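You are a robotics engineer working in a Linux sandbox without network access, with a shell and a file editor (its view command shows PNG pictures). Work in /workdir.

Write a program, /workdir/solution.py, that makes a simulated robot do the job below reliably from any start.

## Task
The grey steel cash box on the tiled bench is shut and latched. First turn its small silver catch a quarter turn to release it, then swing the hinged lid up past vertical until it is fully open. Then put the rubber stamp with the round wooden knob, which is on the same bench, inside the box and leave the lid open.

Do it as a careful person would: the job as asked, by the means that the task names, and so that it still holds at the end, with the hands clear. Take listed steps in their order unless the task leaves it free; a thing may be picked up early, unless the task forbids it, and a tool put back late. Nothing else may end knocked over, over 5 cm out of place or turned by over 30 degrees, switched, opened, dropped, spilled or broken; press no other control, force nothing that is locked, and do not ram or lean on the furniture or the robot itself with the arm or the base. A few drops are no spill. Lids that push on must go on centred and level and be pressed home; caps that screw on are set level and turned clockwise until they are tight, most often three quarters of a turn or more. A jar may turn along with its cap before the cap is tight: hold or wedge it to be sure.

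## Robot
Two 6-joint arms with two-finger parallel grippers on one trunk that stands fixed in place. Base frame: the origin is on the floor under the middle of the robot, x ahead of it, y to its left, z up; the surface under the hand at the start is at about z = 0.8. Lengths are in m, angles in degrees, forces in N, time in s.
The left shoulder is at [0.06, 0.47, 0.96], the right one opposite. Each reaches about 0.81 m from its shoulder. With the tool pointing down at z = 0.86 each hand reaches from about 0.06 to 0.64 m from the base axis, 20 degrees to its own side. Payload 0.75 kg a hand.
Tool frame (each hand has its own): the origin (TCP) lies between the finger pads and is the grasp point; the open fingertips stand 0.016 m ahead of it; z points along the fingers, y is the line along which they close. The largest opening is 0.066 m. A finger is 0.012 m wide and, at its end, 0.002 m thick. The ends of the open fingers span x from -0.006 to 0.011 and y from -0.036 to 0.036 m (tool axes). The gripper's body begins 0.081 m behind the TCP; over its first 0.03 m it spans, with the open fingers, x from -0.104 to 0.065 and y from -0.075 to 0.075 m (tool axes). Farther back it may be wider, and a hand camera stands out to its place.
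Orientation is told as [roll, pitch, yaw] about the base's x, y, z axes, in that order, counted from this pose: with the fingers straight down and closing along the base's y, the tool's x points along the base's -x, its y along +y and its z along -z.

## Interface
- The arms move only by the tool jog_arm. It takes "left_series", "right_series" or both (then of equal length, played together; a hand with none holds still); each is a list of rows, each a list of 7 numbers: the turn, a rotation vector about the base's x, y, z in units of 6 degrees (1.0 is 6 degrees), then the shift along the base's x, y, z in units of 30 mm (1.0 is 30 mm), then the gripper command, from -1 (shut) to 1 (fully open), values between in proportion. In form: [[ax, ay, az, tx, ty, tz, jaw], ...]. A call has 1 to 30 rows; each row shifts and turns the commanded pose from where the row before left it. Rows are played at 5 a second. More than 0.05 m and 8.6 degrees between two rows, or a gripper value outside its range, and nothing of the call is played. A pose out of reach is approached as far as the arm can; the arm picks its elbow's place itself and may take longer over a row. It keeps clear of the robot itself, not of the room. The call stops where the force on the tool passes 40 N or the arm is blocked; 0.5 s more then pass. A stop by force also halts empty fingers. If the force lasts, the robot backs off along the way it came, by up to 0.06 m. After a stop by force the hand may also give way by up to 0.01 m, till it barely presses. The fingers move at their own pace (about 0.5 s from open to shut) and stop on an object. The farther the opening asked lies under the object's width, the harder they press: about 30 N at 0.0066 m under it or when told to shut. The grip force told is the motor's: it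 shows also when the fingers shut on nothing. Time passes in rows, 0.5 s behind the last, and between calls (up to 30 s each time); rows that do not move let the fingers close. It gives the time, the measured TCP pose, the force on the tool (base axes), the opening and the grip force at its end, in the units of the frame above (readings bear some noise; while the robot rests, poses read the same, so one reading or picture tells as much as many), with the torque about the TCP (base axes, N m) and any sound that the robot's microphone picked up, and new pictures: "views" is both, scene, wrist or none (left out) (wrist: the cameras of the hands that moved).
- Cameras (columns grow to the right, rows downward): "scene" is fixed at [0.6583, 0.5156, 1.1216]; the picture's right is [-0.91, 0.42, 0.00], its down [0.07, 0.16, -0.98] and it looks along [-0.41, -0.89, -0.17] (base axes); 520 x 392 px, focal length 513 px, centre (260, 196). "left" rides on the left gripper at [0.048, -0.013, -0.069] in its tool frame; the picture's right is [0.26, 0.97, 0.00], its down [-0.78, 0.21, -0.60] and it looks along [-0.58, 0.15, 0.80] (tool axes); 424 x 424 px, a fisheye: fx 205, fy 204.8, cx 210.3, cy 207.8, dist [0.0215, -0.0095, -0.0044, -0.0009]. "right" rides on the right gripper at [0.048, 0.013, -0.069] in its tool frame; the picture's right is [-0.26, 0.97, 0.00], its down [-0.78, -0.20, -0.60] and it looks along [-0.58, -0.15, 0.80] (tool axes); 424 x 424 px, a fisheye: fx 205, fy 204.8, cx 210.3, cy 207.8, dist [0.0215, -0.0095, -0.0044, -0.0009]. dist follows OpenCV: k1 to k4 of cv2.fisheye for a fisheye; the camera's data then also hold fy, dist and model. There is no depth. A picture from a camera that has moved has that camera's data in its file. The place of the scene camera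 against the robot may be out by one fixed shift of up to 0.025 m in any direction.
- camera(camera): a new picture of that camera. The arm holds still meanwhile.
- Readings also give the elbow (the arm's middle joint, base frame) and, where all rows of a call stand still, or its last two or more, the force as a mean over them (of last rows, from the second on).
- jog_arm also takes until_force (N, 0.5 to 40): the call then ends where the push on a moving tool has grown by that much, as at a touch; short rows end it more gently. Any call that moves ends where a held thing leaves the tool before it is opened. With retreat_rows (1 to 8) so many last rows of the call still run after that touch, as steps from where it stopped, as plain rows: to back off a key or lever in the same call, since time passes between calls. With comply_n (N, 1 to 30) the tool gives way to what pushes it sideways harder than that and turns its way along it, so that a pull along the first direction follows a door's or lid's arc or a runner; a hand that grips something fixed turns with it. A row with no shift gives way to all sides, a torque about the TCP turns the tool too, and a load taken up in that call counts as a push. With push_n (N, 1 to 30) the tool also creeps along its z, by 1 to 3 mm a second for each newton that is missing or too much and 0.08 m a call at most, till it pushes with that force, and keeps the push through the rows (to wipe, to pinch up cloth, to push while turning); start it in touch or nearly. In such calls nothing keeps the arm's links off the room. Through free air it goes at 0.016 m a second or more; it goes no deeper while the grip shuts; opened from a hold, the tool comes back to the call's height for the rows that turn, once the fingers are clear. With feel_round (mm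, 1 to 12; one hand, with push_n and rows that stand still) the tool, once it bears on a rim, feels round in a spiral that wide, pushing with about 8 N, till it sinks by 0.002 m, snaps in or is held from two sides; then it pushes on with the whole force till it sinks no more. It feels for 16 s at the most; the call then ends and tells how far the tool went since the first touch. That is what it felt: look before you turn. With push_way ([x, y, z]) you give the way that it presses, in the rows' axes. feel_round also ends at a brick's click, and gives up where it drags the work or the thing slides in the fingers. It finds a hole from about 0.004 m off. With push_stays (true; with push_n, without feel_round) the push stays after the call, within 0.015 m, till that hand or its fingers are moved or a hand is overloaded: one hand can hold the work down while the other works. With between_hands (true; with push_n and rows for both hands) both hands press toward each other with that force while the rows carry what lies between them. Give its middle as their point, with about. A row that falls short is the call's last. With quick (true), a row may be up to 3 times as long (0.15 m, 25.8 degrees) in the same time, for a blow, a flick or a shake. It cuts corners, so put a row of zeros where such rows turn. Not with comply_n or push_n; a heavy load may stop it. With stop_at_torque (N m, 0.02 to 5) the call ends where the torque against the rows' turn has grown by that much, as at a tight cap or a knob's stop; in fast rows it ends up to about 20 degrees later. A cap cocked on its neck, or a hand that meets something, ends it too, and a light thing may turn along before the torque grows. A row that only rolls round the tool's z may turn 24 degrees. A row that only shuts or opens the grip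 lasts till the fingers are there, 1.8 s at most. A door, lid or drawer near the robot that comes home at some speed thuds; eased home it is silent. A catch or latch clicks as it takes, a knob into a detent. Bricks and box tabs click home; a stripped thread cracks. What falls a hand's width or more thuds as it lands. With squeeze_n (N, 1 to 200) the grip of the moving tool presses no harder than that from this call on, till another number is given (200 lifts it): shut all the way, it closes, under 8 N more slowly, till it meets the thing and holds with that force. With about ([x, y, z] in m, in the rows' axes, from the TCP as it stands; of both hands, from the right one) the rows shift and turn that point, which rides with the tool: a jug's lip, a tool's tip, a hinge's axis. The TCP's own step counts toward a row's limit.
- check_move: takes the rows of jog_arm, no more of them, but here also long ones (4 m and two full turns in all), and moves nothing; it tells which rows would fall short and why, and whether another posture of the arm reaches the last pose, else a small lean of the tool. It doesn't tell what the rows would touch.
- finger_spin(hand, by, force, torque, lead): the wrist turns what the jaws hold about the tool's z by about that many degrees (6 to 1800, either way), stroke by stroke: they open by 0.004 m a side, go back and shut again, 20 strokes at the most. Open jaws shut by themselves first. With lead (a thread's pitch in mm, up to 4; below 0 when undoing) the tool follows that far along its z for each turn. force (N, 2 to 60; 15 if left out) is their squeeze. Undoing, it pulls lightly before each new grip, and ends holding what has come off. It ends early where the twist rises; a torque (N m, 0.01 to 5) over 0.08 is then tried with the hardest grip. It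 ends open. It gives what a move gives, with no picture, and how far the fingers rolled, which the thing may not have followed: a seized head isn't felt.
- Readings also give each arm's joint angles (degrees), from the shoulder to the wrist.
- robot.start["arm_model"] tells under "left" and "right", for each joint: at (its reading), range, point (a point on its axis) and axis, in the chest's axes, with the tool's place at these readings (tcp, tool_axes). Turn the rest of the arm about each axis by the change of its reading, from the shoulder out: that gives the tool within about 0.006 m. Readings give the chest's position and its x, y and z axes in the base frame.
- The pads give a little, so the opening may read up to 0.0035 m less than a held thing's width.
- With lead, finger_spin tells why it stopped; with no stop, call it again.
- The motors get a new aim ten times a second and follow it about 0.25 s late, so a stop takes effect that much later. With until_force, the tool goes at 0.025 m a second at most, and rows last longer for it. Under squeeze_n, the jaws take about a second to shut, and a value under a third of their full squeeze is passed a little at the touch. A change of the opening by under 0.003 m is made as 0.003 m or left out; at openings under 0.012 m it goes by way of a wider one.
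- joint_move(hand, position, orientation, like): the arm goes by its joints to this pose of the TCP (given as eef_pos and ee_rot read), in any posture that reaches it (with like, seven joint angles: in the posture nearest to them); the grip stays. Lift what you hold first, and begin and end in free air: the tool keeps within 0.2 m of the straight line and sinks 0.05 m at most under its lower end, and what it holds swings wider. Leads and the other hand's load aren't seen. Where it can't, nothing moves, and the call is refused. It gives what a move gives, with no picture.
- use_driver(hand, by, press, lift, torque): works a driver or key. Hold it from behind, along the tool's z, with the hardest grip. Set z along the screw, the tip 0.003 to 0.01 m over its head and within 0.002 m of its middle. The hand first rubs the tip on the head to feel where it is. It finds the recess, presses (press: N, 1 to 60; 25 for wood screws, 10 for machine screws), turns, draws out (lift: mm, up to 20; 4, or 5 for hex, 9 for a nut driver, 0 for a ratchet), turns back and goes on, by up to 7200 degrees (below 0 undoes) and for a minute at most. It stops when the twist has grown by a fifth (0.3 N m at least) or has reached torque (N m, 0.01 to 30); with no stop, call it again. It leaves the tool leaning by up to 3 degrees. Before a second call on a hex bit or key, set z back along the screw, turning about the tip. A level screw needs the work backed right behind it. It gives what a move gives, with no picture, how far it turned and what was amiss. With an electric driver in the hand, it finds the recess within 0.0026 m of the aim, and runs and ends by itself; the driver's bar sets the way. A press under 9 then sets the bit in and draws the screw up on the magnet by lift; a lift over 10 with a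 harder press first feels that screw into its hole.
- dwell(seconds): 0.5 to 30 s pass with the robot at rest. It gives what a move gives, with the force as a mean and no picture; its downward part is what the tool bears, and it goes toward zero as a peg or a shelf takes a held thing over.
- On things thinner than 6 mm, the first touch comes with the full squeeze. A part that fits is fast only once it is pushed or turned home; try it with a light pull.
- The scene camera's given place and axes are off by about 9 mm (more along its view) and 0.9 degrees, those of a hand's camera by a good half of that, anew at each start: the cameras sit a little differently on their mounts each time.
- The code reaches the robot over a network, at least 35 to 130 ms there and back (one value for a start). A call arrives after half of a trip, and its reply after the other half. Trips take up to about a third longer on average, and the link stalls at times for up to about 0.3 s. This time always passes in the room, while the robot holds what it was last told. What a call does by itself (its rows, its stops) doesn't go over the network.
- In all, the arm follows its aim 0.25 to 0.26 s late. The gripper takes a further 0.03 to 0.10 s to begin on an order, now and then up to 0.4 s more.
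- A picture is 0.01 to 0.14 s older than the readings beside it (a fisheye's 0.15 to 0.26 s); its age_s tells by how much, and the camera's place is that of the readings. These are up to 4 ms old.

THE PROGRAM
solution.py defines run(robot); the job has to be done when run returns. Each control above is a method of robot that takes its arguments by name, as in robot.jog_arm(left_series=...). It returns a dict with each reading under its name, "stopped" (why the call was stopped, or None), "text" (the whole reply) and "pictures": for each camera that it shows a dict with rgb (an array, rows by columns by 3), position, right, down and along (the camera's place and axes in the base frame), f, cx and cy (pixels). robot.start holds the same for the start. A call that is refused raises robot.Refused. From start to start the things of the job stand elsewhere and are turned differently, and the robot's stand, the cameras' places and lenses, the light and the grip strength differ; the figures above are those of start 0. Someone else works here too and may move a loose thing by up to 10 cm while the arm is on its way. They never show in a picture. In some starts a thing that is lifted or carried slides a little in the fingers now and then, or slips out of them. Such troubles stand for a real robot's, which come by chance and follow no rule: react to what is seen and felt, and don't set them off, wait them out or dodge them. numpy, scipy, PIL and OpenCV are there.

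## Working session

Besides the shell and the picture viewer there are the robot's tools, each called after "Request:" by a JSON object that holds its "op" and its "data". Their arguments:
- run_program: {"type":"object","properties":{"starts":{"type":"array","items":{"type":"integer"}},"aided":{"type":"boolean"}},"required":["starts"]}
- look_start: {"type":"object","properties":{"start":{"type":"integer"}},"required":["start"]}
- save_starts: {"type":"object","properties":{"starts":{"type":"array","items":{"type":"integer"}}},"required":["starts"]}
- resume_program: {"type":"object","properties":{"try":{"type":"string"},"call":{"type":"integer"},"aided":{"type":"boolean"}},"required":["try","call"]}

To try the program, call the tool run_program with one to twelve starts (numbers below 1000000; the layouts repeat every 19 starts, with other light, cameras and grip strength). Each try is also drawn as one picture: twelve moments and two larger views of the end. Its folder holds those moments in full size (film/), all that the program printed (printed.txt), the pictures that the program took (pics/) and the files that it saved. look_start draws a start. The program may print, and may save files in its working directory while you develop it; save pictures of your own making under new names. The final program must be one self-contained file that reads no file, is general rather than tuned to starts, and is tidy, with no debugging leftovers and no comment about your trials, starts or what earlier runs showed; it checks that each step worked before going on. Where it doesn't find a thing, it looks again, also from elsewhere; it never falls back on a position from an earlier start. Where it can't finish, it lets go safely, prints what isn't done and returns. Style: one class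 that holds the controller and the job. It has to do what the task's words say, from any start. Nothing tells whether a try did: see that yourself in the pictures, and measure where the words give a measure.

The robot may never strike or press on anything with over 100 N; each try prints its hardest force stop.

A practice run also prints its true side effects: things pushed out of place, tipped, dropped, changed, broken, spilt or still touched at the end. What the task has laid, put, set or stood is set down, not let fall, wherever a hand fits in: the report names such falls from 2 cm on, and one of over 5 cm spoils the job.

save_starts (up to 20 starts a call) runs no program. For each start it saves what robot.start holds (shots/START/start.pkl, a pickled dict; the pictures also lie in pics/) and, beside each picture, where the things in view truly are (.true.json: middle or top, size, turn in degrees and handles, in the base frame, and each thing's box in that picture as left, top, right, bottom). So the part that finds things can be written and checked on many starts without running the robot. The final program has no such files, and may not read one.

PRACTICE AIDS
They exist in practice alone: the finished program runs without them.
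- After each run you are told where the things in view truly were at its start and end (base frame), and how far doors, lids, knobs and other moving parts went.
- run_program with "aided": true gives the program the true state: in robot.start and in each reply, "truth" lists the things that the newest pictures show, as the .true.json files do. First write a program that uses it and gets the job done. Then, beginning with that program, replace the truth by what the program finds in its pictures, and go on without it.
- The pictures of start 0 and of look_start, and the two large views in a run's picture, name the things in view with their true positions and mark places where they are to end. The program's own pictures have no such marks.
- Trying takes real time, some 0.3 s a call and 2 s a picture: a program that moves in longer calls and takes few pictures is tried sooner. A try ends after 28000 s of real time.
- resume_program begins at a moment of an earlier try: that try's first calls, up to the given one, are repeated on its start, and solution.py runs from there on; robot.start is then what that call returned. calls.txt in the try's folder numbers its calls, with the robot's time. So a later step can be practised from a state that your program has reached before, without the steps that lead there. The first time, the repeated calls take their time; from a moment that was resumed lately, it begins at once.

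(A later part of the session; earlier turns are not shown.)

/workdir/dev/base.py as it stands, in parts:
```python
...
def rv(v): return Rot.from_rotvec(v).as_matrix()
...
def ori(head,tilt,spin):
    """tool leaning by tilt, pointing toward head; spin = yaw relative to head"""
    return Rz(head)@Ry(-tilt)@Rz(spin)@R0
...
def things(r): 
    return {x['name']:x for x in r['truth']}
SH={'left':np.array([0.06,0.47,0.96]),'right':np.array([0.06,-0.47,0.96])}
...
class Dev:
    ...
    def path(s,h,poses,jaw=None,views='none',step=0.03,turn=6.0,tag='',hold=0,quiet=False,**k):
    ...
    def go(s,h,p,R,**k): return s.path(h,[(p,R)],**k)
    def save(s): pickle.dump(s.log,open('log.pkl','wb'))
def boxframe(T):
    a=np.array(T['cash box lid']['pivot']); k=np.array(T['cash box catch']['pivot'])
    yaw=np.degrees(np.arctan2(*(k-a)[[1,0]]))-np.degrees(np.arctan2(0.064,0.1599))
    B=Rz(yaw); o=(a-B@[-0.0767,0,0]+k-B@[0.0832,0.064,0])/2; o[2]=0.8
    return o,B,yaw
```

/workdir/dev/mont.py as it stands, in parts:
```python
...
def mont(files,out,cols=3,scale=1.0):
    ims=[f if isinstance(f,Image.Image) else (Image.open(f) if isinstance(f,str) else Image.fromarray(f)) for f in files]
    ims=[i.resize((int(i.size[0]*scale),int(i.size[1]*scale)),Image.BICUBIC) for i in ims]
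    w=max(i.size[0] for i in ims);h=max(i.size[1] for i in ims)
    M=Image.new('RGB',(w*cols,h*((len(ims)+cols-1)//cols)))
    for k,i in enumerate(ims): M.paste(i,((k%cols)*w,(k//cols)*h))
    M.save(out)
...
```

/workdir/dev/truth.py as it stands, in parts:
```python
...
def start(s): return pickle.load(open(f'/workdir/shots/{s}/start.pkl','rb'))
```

```bash
cd /workdir; cat > dev/vis0.py <<'EOF'
import numpy as np, cv2
from scipy.ndimage import map_coordinates
from base import *
class Cam:
    def __init__(s,pic):
        s.rgb=pic['rgb']; s.p=np.array(pic['position'],float)
        M=np.array([pic['right'],pic['down'],pic['along']],float).T
        u,_,vt=np.linalg.svd(M); s.R=u@vt
        s.f=np.array([pic['f'],pic.get('fy',pic['f'])]); s.c=np.array([pic['cx'],pic['cy']]); s.k=pic.get('dist')
        s.img=cv2.GaussianBlur(s.rgb.astype(np.float32),(0,0),0.6)
    def proj(s,X):
        if s.k is None: return X[...,:2]/X[...,2:]*s.f+s.c
        r=np.hypot(X[...,0],X[...,1])+1e-12; t=np.arctan2(r,X[...,2]); t2=t*t; k=s.k
        d=t*(1+t2*(k[0]+t2*(k[1]+t2*(k[2]+t2*k[3]))))
        return X[...,:2]*(d/r)[...,None]*s.f+s.c
    def ray(s,uv):
        m=(np.asarray(uv,float)-s.c)/s.f
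        if s.k is None:
            v=np.concatenate([m,np.ones(m.shape[:-1]+(1,))],-1); return v/np.linalg.norm(v,axis=-1,keepdims=True)
        d=np.hypot(m[...,0],m[...,1])+1e-12; t=d.copy(); k=s.k
        for _ in range(8):
            t2=np.minimum(t*t,2.2); t=d/(1+t2*(k[0]+t2*(k[1]+t2*(k[2]+t2*k[3]))))
        return np.concatenate([m*(np.sin(t)/d)[...,None],np.cos(t)[...,None]],-1)
    def w2p(s,X): return s.proj((X-s.p)@s.R)
    def sample(s,uv):
        sh=uv.shape[:-1]; m=uv.reshape(-1,2).astype(np.float32)
        return np.stack([map_coordinates(s.img[...,c],[m[:,1],m[:,0]],order=1,mode='nearest') for c in range(3)],-1).reshape(sh+(3,))
def cuboid_edges(lo,hi):
    import itertools
    E=[]
    for ax in range(3):
        o=[a for a in range(3) if a!=ax]
        for s0,s1 in itertools.product((0,1),repeat=2):
            a=np.array(lo,float); a[o[0]]=(lo,hi)[s0][o[0]]; a[o[1]]=(lo,hi)[s1][o[1]]; b=a.copy(); b[ax]=hi[ax]; E.append((a,b))
    return E
def draw(cam,segs,Rcb,tcb,scale=3,crop=None,col=(255,0,0)):
    im=cv2.resize(cam.rgb,None,fx=scale,fy=scale,interpolation=cv2.INTER_CUBIC)
    for a,b in segs:
        X=np.linspace(a,b,20)@Rcb.T+tcb
        uv=(cam.proj(X)+0.5)*scale-0.5
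        cv2.polylines(im,[np.round(uv*16).astype(np.int32)],False,col,1,cv2.LINE_AA,4)
    if crop is not None:
        x0,y0,x1,y1=[int(c*scale) for c in crop]; im=im[max(y0,0):y1,max(x0,0):x1]
    return im
EOF
cat > /tmp/t.py <<'EOF'
import sys; sys.path.insert(0,'/workdir/dev')
from vis0 import *; from mont import *
ims=[]
for s in (1,3,7):
    L=pickle.load(open(f'runs/004_start{s}/log.pkl','rb'))
    for r in [x for x in L[1:] if x['pictures']][1:5]:
        o,B,yaw=boxframe(things(L[0])); c=Cam(r['pictures'][r['hand']])
        segs=cuboid_edges([-.075,-.1,0],[.075,.1,.0665])+cuboid_edges([.075,-.025,.061],[.09,.025,.064])+cuboid_edges([.056,.059,.0675],[.09,.069,.0705])
        ims.append(draw(c,segs,c.R.T@B,c.R.T@(o-c.p),1))
mont(ims,'pics/a.png',4,1.1)
EOF
python3 /tmp/t.py
```

```text
(no output)
```

View /workdir/pics/a.png

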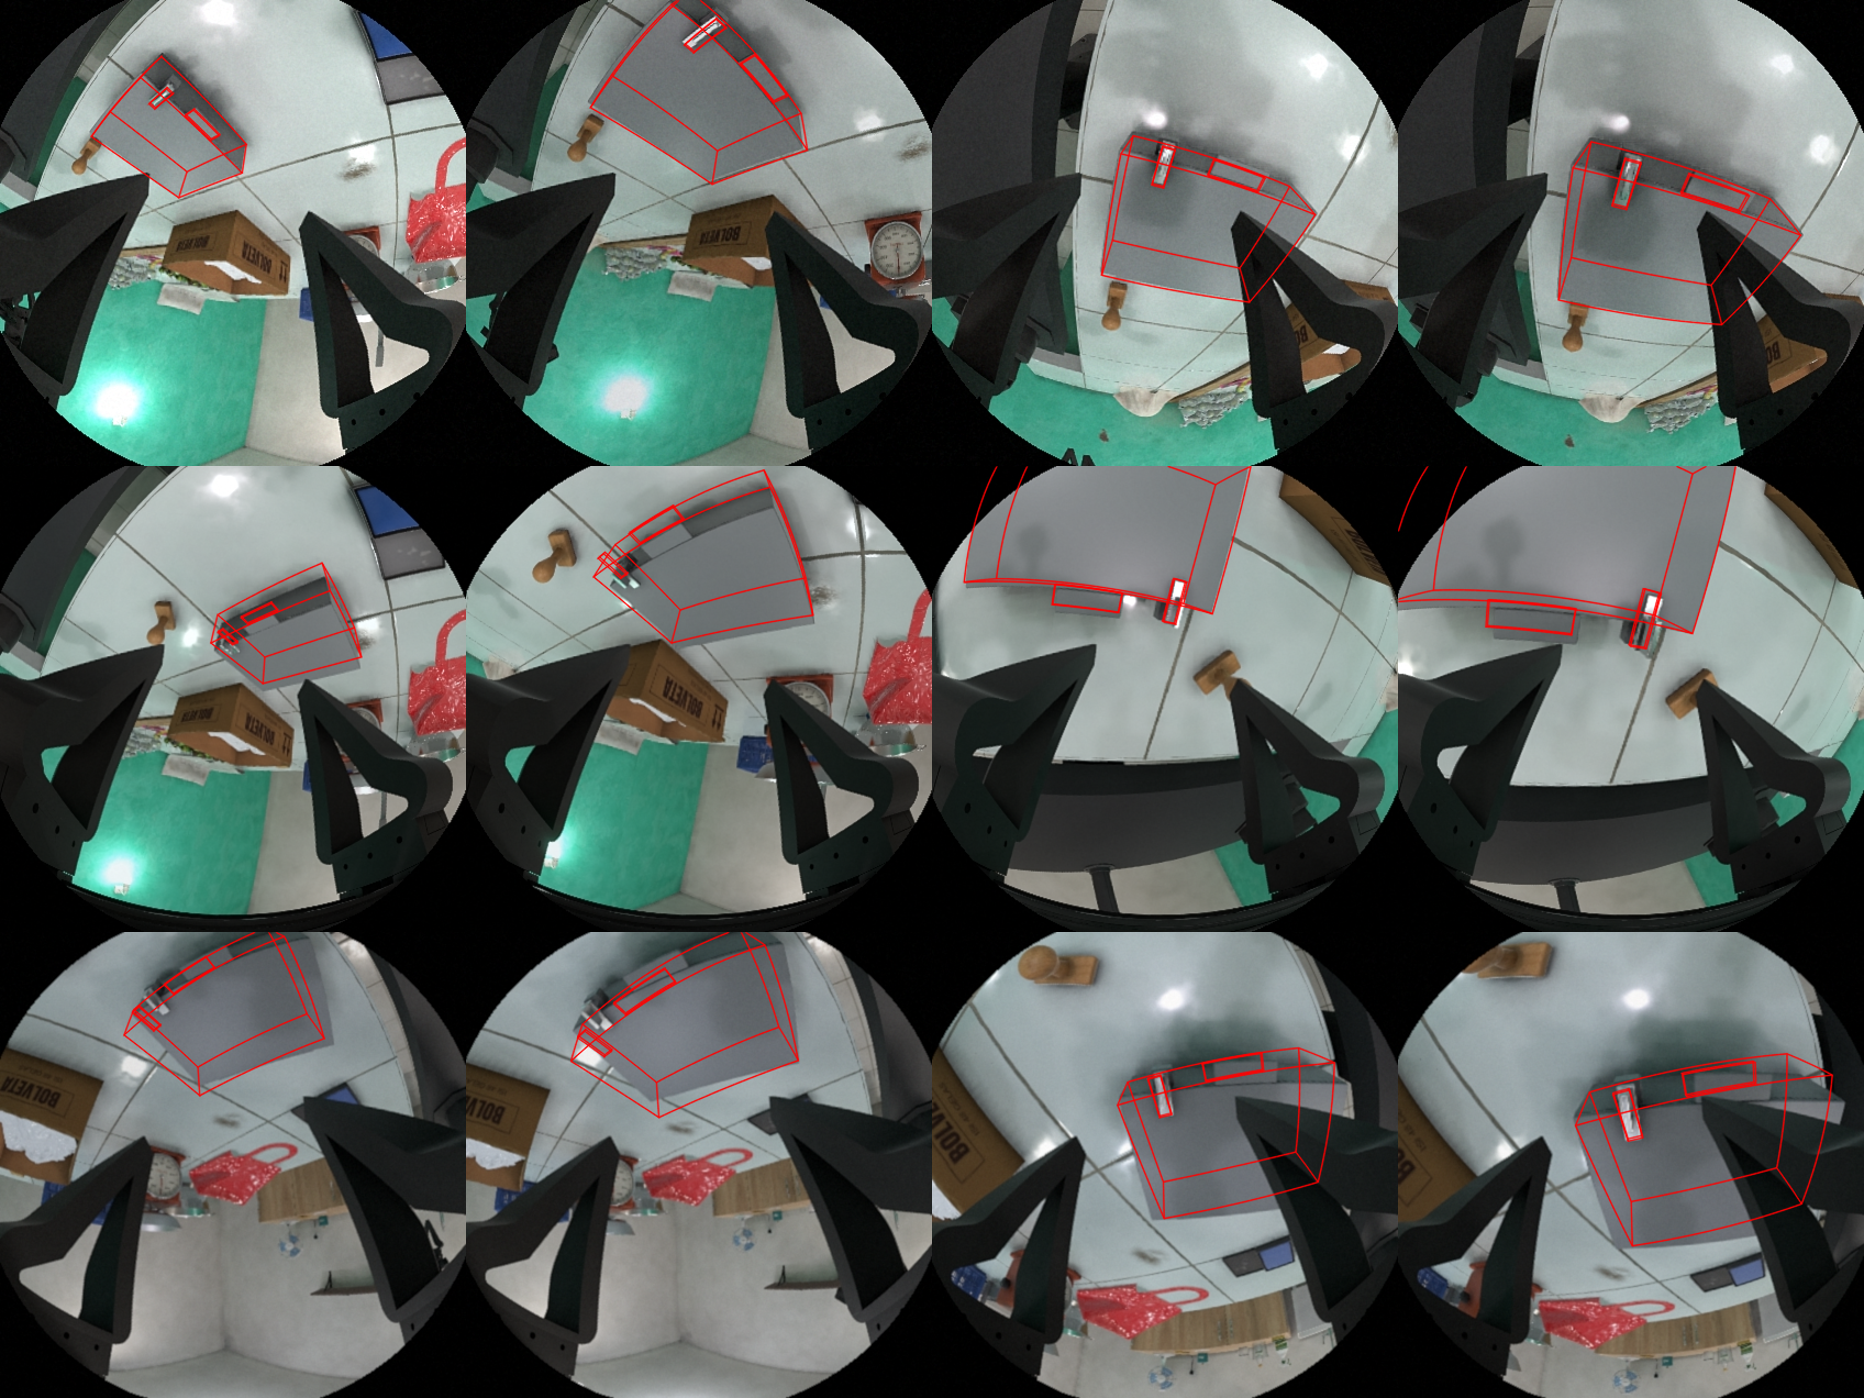

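```bash
cd /workdir; cat > dev/e4.py <<'EOF'
def run(robot):
    D=Dev(robot)
    D.go('left',[0.33,0.42,0.98],ori(-10,0,170),quiet=True) if False else None
    for h,sg in (('left',1),('right',-1)):
        D.go(h,[0.30,sg*0.5,0.98],ori(0,-15,0),quiet=True)
        for jaw in (1,0.3,-0.4,-1):
            D.go(h,*D.cmd[h],jaw=jaw,hold=4,views='both' if h=='left' and jaw in(1,-1) else 'wrist',quiet=True)
    D.save()
EOF
cat dev/base.py dev/e4.py > solution.py
```

```text
(no output)
```

Request:
{"op": "run_program", "data": {"starts": [12,14,8,6], "aided": true}}

```text
start 12: the program ran to its end; ended at 20 s after 10 calls; force stops 0; side effects: none; picture: runs/006_start12/film.png
truly, at the start (base frame, m): cash box catch middle [0.317, -0.08, 0.873], turned to -0.0 degrees (shut 0.0, open 90.0); cash box lid middle [0.397, -0.025, 0.865], turned to -0.0 degrees (shut 0.0, open 100.0); rubber stamp middle [0.408, -0.318, 0.839], turned 140.0 degrees; cash box middle [0.394, -0.024, 0.834], turned 173.0 degrees; ink pad middle [0.46, 0.3, 0.808], turned -90.0 degrees
truly, at the end (base frame, m): cash box catch middle [0.317, -0.08, 0.873], turned to -0.0 degrees (shut 0.0, open 90.0); cash box lid middle [0.397, -0.025, 0.865], turned to -0.0 degrees (shut 0.0, open 100.0); rubber stamp middle [0.408, -0.318, 0.839], turned 140.0 degrees; cash box middle [0.394, -0.024, 0.834], turned 173.0 degrees; ink pad middle [0.46, 0.3, 0.808], turned -90.0 degrees
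truly, parts that move: cash box catch turns from 0 (shut) to 90 (open) degrees: -0 at the start, -0 to -0 on the way, -0 at the end; cash box lid turns from 0 (shut) to 100 (open) degrees: -0 at the start, -0 to -0 on the way, -0 at the end

start 14: the program ran to its end; ended at 20 s after 10 calls; force stops 0; side effects: none; picture: runs/006_start14/film.png
truly, at the start (base frame, m): cash box catch middle [0.387, 0.138, 0.873], turned to -0.0 degrees (shut 0.0, open 90.0); cash box lid middle [0.456, 0.069, 0.865], turned to -0.0 degrees (shut 0.0, open 100.0); rubber stamp middle [0.364, -0.126, 0.839], turned 25.0 degrees; cash box middle [0.456, 0.072, 0.834], turned 94.0 degrees; ink pad middle [0.41, 0.3, 0.808], turned -90.0 degrees
truly, at the end (base frame, m): cash box catch middle [0.387, 0.138, 0.873], turned to -0.0 degrees (shut 0.0, open 90.0); cash box lid middle [0.456, 0.069, 0.865], turned to -0.0 degrees (shut 0.0, open 100.0); rubber stamp middle [0.364, -0.126, 0.839], turned 25.0 degrees; cash box middle [0.456, 0.072, 0.834], turned 94.0 degrees; ink pad middle [0.41, 0.3, 0.808], turned -90.0 degrees
truly, parts that move: cash box catch turns from 0 (shut) to 90 (open) degrees: -0 at the start, -0 to -0 on the way, -0 at the end; cash box lid turns from 0 (shut) to 100 (open) degrees: -0 at the start, -0 to -0 on the way, -0 at the end

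start 8: the program ran to its end; ended at 21 s after 10 calls; force stops 0; side effects: none; picture: runs/006_start8/film.png
truly, at the start (base frame, m): cash box catch middle [0.384, -0.069, 0.873], turned to -0.0 degrees (shut 0.0, open 90.0); cash box lid middle [0.34, 0.018, 0.865], turned to -0.0 degrees (shut 0.0, open 100.0); rubber stamp middle [0.445, -0.375, 0.839], turned 70.0 degrees; cash box middle [0.339, 0.015, 0.834], turned -104.0 degrees; ink pad middle [0.41, 0.25, 0.808], turned -90.0 degrees
truly, at the end (base frame, m): cash box catch middle [0.384, -0.069, 0.873], turned to -0.0 degrees (shut 0.0, open 90.0); cash box lid middle [0.34, 0.018, 0.865], turned to -0.0 degrees (shut 0.0, open 100.0); rubber stamp middle [0.445, -0.375, 0.839], turned 70.0 degrees; cash box middle [0.339, 0.015, 0.834], turned -104.0 degrees; ink pad middle [0.41, 0.25, 0.808], turned -90.0 degrees
truly, parts that move: cash box catch turns from 0 (shut) to 90 (open) degrees: -0 at the start, -0 to -0 on the way, -0 at the end; cash box lid turns from 0 (shut) to 100 (open) degrees: -0 at the start, -0 to -0 on the way, -0 at the end

start 6: the program ran to its end; ended at 21 s after 10 calls; force stops 0; side effects: none; picture: runs/006_start6/film.png
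truly, at the start (base frame, m): cash box catch middle [0.436, 0.057, 0.873], turned to -0.0 degrees (shut 0.0, open 90.0); cash box lid middle [0.517, 0.111, 0.865], turned to -0.0 degrees (shut 0.0, open 100.0); rubber stamp middle [0.463, -0.145, 0.839], turned -103.0 degrees; cash box middle [0.514, 0.112, 0.834], turned 172.0 degrees; ink pad middle [0.41, 0.35, 0.808], turned -90.0 degrees
truly, at the end (base frame, m): cash box catch middle [0.436, 0.057, 0.873], turned to -0.0 degrees (shut 0.0, open 90.0); cash box lid middle [0.517, 0.111, 0.865], turned to -0.0 degrees (shut 0.0, open 100.0); rubber stamp middle [0.463, -0.145, 0.839], turned -103.0 degrees; cash box middle [0.514, 0.112, 0.834], turned 172.0 degrees; ink pad middle [0.41, 0.35, 0.808], turned -90.0 degrees
truly, parts that move: cash box catch turns from 0 (shut) to 90 (open) degrees: -0 at the start, -0 to -0 on the way, -0 at the end; cash box lid turns from 0 (shut) to 100 (open) degrees: -0 at the start, -0 to -0 on the way, -0 at the end
```

```bash
cd /workdir; cat > /tmp/t.py <<'EOF'
import sys; sys.path.insert(0,'/workdir/dev')
from vis0 import *; from mont import *
L=pickle.load(open('runs/006_start14/log.pkl','rb'))
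ims=[]
for r in [x for x in L[1:] if x['pictures']][4:]:
    h=r['hand']; im=r['pictures'][h]['rgb']; print(r[h+'_finger_gap'])
    ims.append((255*(im[120:330,70:350]/255.)**0.55).astype(np.uint8))
mont(ims,'pics/a.png',2,3)
EOF
python3 /tmp/t.py
```

```text
0.0659
0.0428
0.0202
0.0
```

View /workdir/pics/a.png

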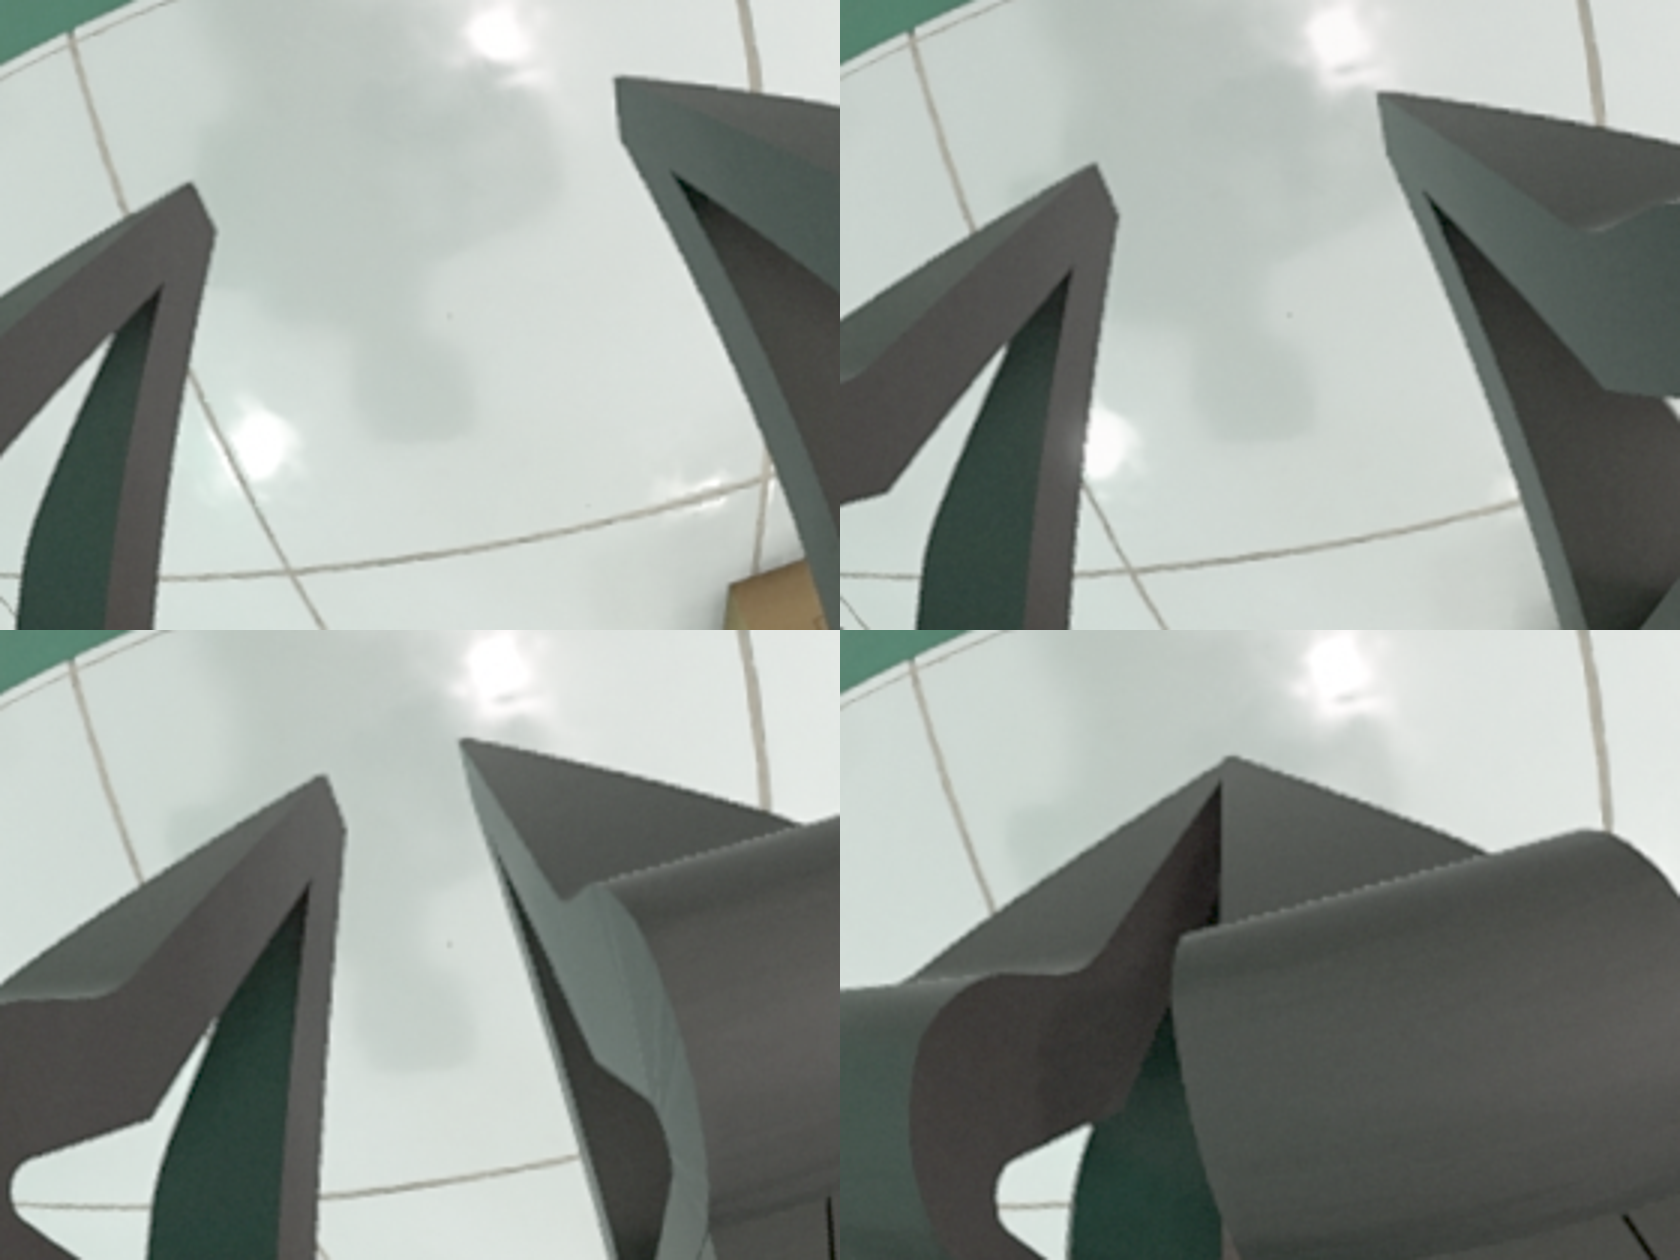

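```bash
cd /workdir; cat >> dev/vis0.py <<'EOF'
def profiles(cam,uv,n,reach):
    t=np.stack([-n[:,1],n[:,0]],1); s=np.arange(-reach-2,reach+3.)
    acc=0
    for k in (-1.2,0,1.2):
        g=(uv[:,None]+k*t[:,None]+s[None,:,None]*n[:,None]).astype(np.float32)
        acc=acc+cv2.remap(cam.img,g[...,0],g[...,1],cv2.INTER_LINEAR,borderMode=cv2.BORDER_REPLICATE)
    return acc/3
def peaks(g):
    """g: N x (2r+3) -> strength N x (2r+1) (0 off peaks), subpixel offset"""
    a,b,c=g[:,:-2],g[:,1:-1],g[:,2:]; r=(b.shape[1]-1)//2
    pk=(b>=a)&(b>c)
    off=np.arange(-r,r+1)+np.clip(0.5*(a-c)/np.minimum(a-2*b+c,-1e-6),-0.5,0.5)
    return np.where(pk,b,0),off
def normals(cam,X,Dv):
    uv=cam.proj(X); t=cam.proj(X+1e-4*Dv)-uv; t/=np.linalg.norm(t,axis=1,keepdims=True)+1e-12
    return uv,np.stack([t[:,1],-t[:,0]],1)
def mount(h):
    s=1 if h=='left' else -1
    al=np.array([-0.577,s*0.153,0.8022]); ri=np.array([s*0.256,0.9667,0]); M=np.array([ri,np.cross(al,ri),al]).T
    u,_,vt=np.linalg.svd(M); return np.array([0.048,-s*0.013,-0.070]),u@vt
EOF
cat > dev/fingercal.py <<'EOF'
import sys,glob; sys.path.insert(0,'/workdir/dev')
from vis0 import *; from mont import *; from truth import start
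from scipy.optimize import least_squares
from scipy.sparse import lil_matrix
data={}
for s in range(19):
    d=start(s)
    for h in SH: data.setdefault((s,h),[]).append((Cam(d['pictures'][h]),d[h+'_finger_gap']))
for f in glob.glob('runs/00[46]_start*/log.pkl'):
    s=int(f.split('start')[1].split('/')[0])
    for r in pickle.load(open(f,'rb'))[1:]:
        for h,p in r['pictures'].items():
            if h!='scene' and r[h+'_finger_gap']>0.015 and ('006' in f or r['tag'] in('up','stamp')): data[(s,h)].append((Cam(p),r[h+'_finger_gap']))
# params: xa, ya, slope ax, slope ay, xb, yb, slope bx, slope by, ytip
P=np.array([0.006,0.0015,0.3,0.3,-0.004,0.0,-0.3,0.05,0.0005])
def model(P,gap):
    X=[];D=[];S=[]
    for sg in (1,-1):
        m=np.array([1,sg,1]); g=gap/2
        A=np.array([P[0],g+P[1],0.016]); dA=np.array([P[2],P[3],-1]); B=np.array([P[4],g+P[5],0.016]); dB=np.array([P[6],P[7],-1])
        for t in np.linspace(0.002,0.030,10): X.append((A+t*dA)*m); D.append(-dA*m*sg)
        for t in np.linspace(0.003,0.05,10): X.append((B+t*dB)*m); D.append(dB*m*sg)
        A1=np.array([P[0],g+P[8],0.016]); B1=np.array([P[4],g+P[8],0.016])
        for t in np.linspace(0.3,0.7,4): X.append((A1+t*(B1-A1))*m); D.append((B1-A1)*m*sg*100)
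    return np.array(X),np.array(D)
def tocam(h,e,X,D):
    p,R=mount(h); R=rv(e[3:])@R; return (X-p-e[:3])@R,D@R
E={k:np.zeros(6) for k in data}
def match(k,reach,sig):
    out=[]
    for cam,gap in data[k]:
        uv,n=normals(cam,*tocam(k[1],E[k],*model(P,gap)))
        pr=profiles(cam,uv,n,reach).mean(2); g=-(pr[:,2:]-pr[:,:-2])/2
        st,off=peaks(g); w=st*np.exp(-off**2/2/sig**2); j=w.argmax(1); i=np.arange(len(j))
        ok=(st[i,j]>12)
        if gap<0.03 : ok[24-12-2:24-4-10]&=True
        out.append((uv+off[i,j][:,None]*n,n,ok))
    return out
def resid(k,P,e,M):
    r=[e/np.array([.005]*3+[.009]*3)*0.4]
    for (cam,gap),(q,n,ok) in zip(data[k],M):
        X,_=tocam(k[1],e,*model(P,gap)); r.append(((cam.proj(X)-q)*n).sum(1)*ok*0.5)
    return np.concatenate(r)
keys=list(data)
for reach,sig in ((30,30),(20,10),(8,4),(4,2),(3,2)):
    M={k:match(k,reach,sig) for k in keys}
    def f(x): return np.concatenate([resid(k,x[:9],x[9+6*i:15+6*i],M[k]) for i,k in enumerate(keys)])
    x0=np.concatenate([P]+[E[k] for k in keys]); sp=lil_matrix((len(f(x0)),len(x0))); a=0
    for i,k in enumerate(keys):
        n=len(resid(k,P,E[k],M[k])); sp[a:a+n,:9]=1; sp[a:a+n,9+6*i:15+6*i]=1; a+=n
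    from scipy.optimize._numdiff import approx_derivative
    x=x0
    for it in range(5):
        r=f(x); J=approx_derivative(f,x,method='2-point',abs_step=1e-6,sparsity=sp).toarray(); w=1/(1+(r/(0.15*sig))**2)
        x=x-np.linalg.solve(J.T@(J*w[:,None])+1e-3*np.eye(len(x)),J.T@(w*r))
    P=x[:9]
    for i,k in enumerate(keys): E[k]=x[9+6*i:15+6*i]
    print(reach,P.round(5),np.median(np.abs(r))*2,np.mean(np.abs(r)>0.5))
A=np.array([E[k] for k in keys]); A[:,:3]*=1000; A[:,3:]=np.degrees(A[:,3:])
for h in (0,1): print(A[h::2].mean(0).round(2),A[h::2].std(0).round(2))
print(np.abs(A).max(0).round(1))
pickle.dump((P,E),open('dev/fingercal.pkl','wb'))
ims=[]
for k in [(14,'right'),(12,'left')]:
  for cam,gap in [data[k][0],data[k][2],data[k][3]]:
    uv,n=normals(cam,*tocam(k[1],E[k],*model(P,gap))); im=cv2.resize(cam.rgb,None,fx=2,fy=2)
    for u,m in zip(uv,n):
        c=(u+.5)*2-.5; cv2.line(im,tuple(c.round().astype(int)),tuple((c+m*6).round().astype(int)),(255,0,0),1)
    ims.append(im[240:640,130:730])
mont(ims,'pics/a.png',3,1)
EOF
time python3 dev/fingercal.py
```

```text
30 [ 8.9500e-03  1.5500e-03  2.1282e-01  4.0971e-01 -2.0600e-03  3.1000e-04
 -3.5747e-01  9.4380e-02  1.2000e-04] 0.37242089750890717 0.19960668633235004
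20 [ 8.3700e-03  1.7900e-03  2.0215e-01  4.3429e-01 -1.4800e-03  6.0000e-05
 -3.5828e-01  9.9470e-02  8.0000e-05] 0.10988857205491734 0.038102261553588986
8 [ 8.0500e-03  1.9700e-03  2.0242e-01  4.3275e-01 -1.6500e-03  3.0000e-05
 -3.6051e-01  1.0021e-01  7.0000e-05] 0.07283077107300079 0.019419862340216323
4 [ 7.5900e-03  2.0300e-03  2.0285e-01  4.3185e-01 -2.0700e-03  2.0000e-05
 -3.6173e-01  1.0075e-01  6.0000e-05] 0.06497494246259528 0.014995083579154375
3 [ 7.5700e-03  2.0400e-03  2.0298e-01  4.3161e-01 -2.1000e-03  1.0000e-05
 -3.6179e-01  1.0081e-01  5.0000e-05] 0.06398260498481026 0.01376597836774828
[ 0.19 -0.15  0.18 -0.27  0.1  -0.11] [3.97 3.02 3.8  0.32 0.32 0.25]
[-1.78 -0.32  2.2   0.03 -0.11  0.12] [3.81 2.7  5.73 0.33 0.23 0.27]
[10.5  5.8 13.   0.8  0.8  0.8]
real	0m12.266s
user	0m14.605s
sys	0m0.335s
```

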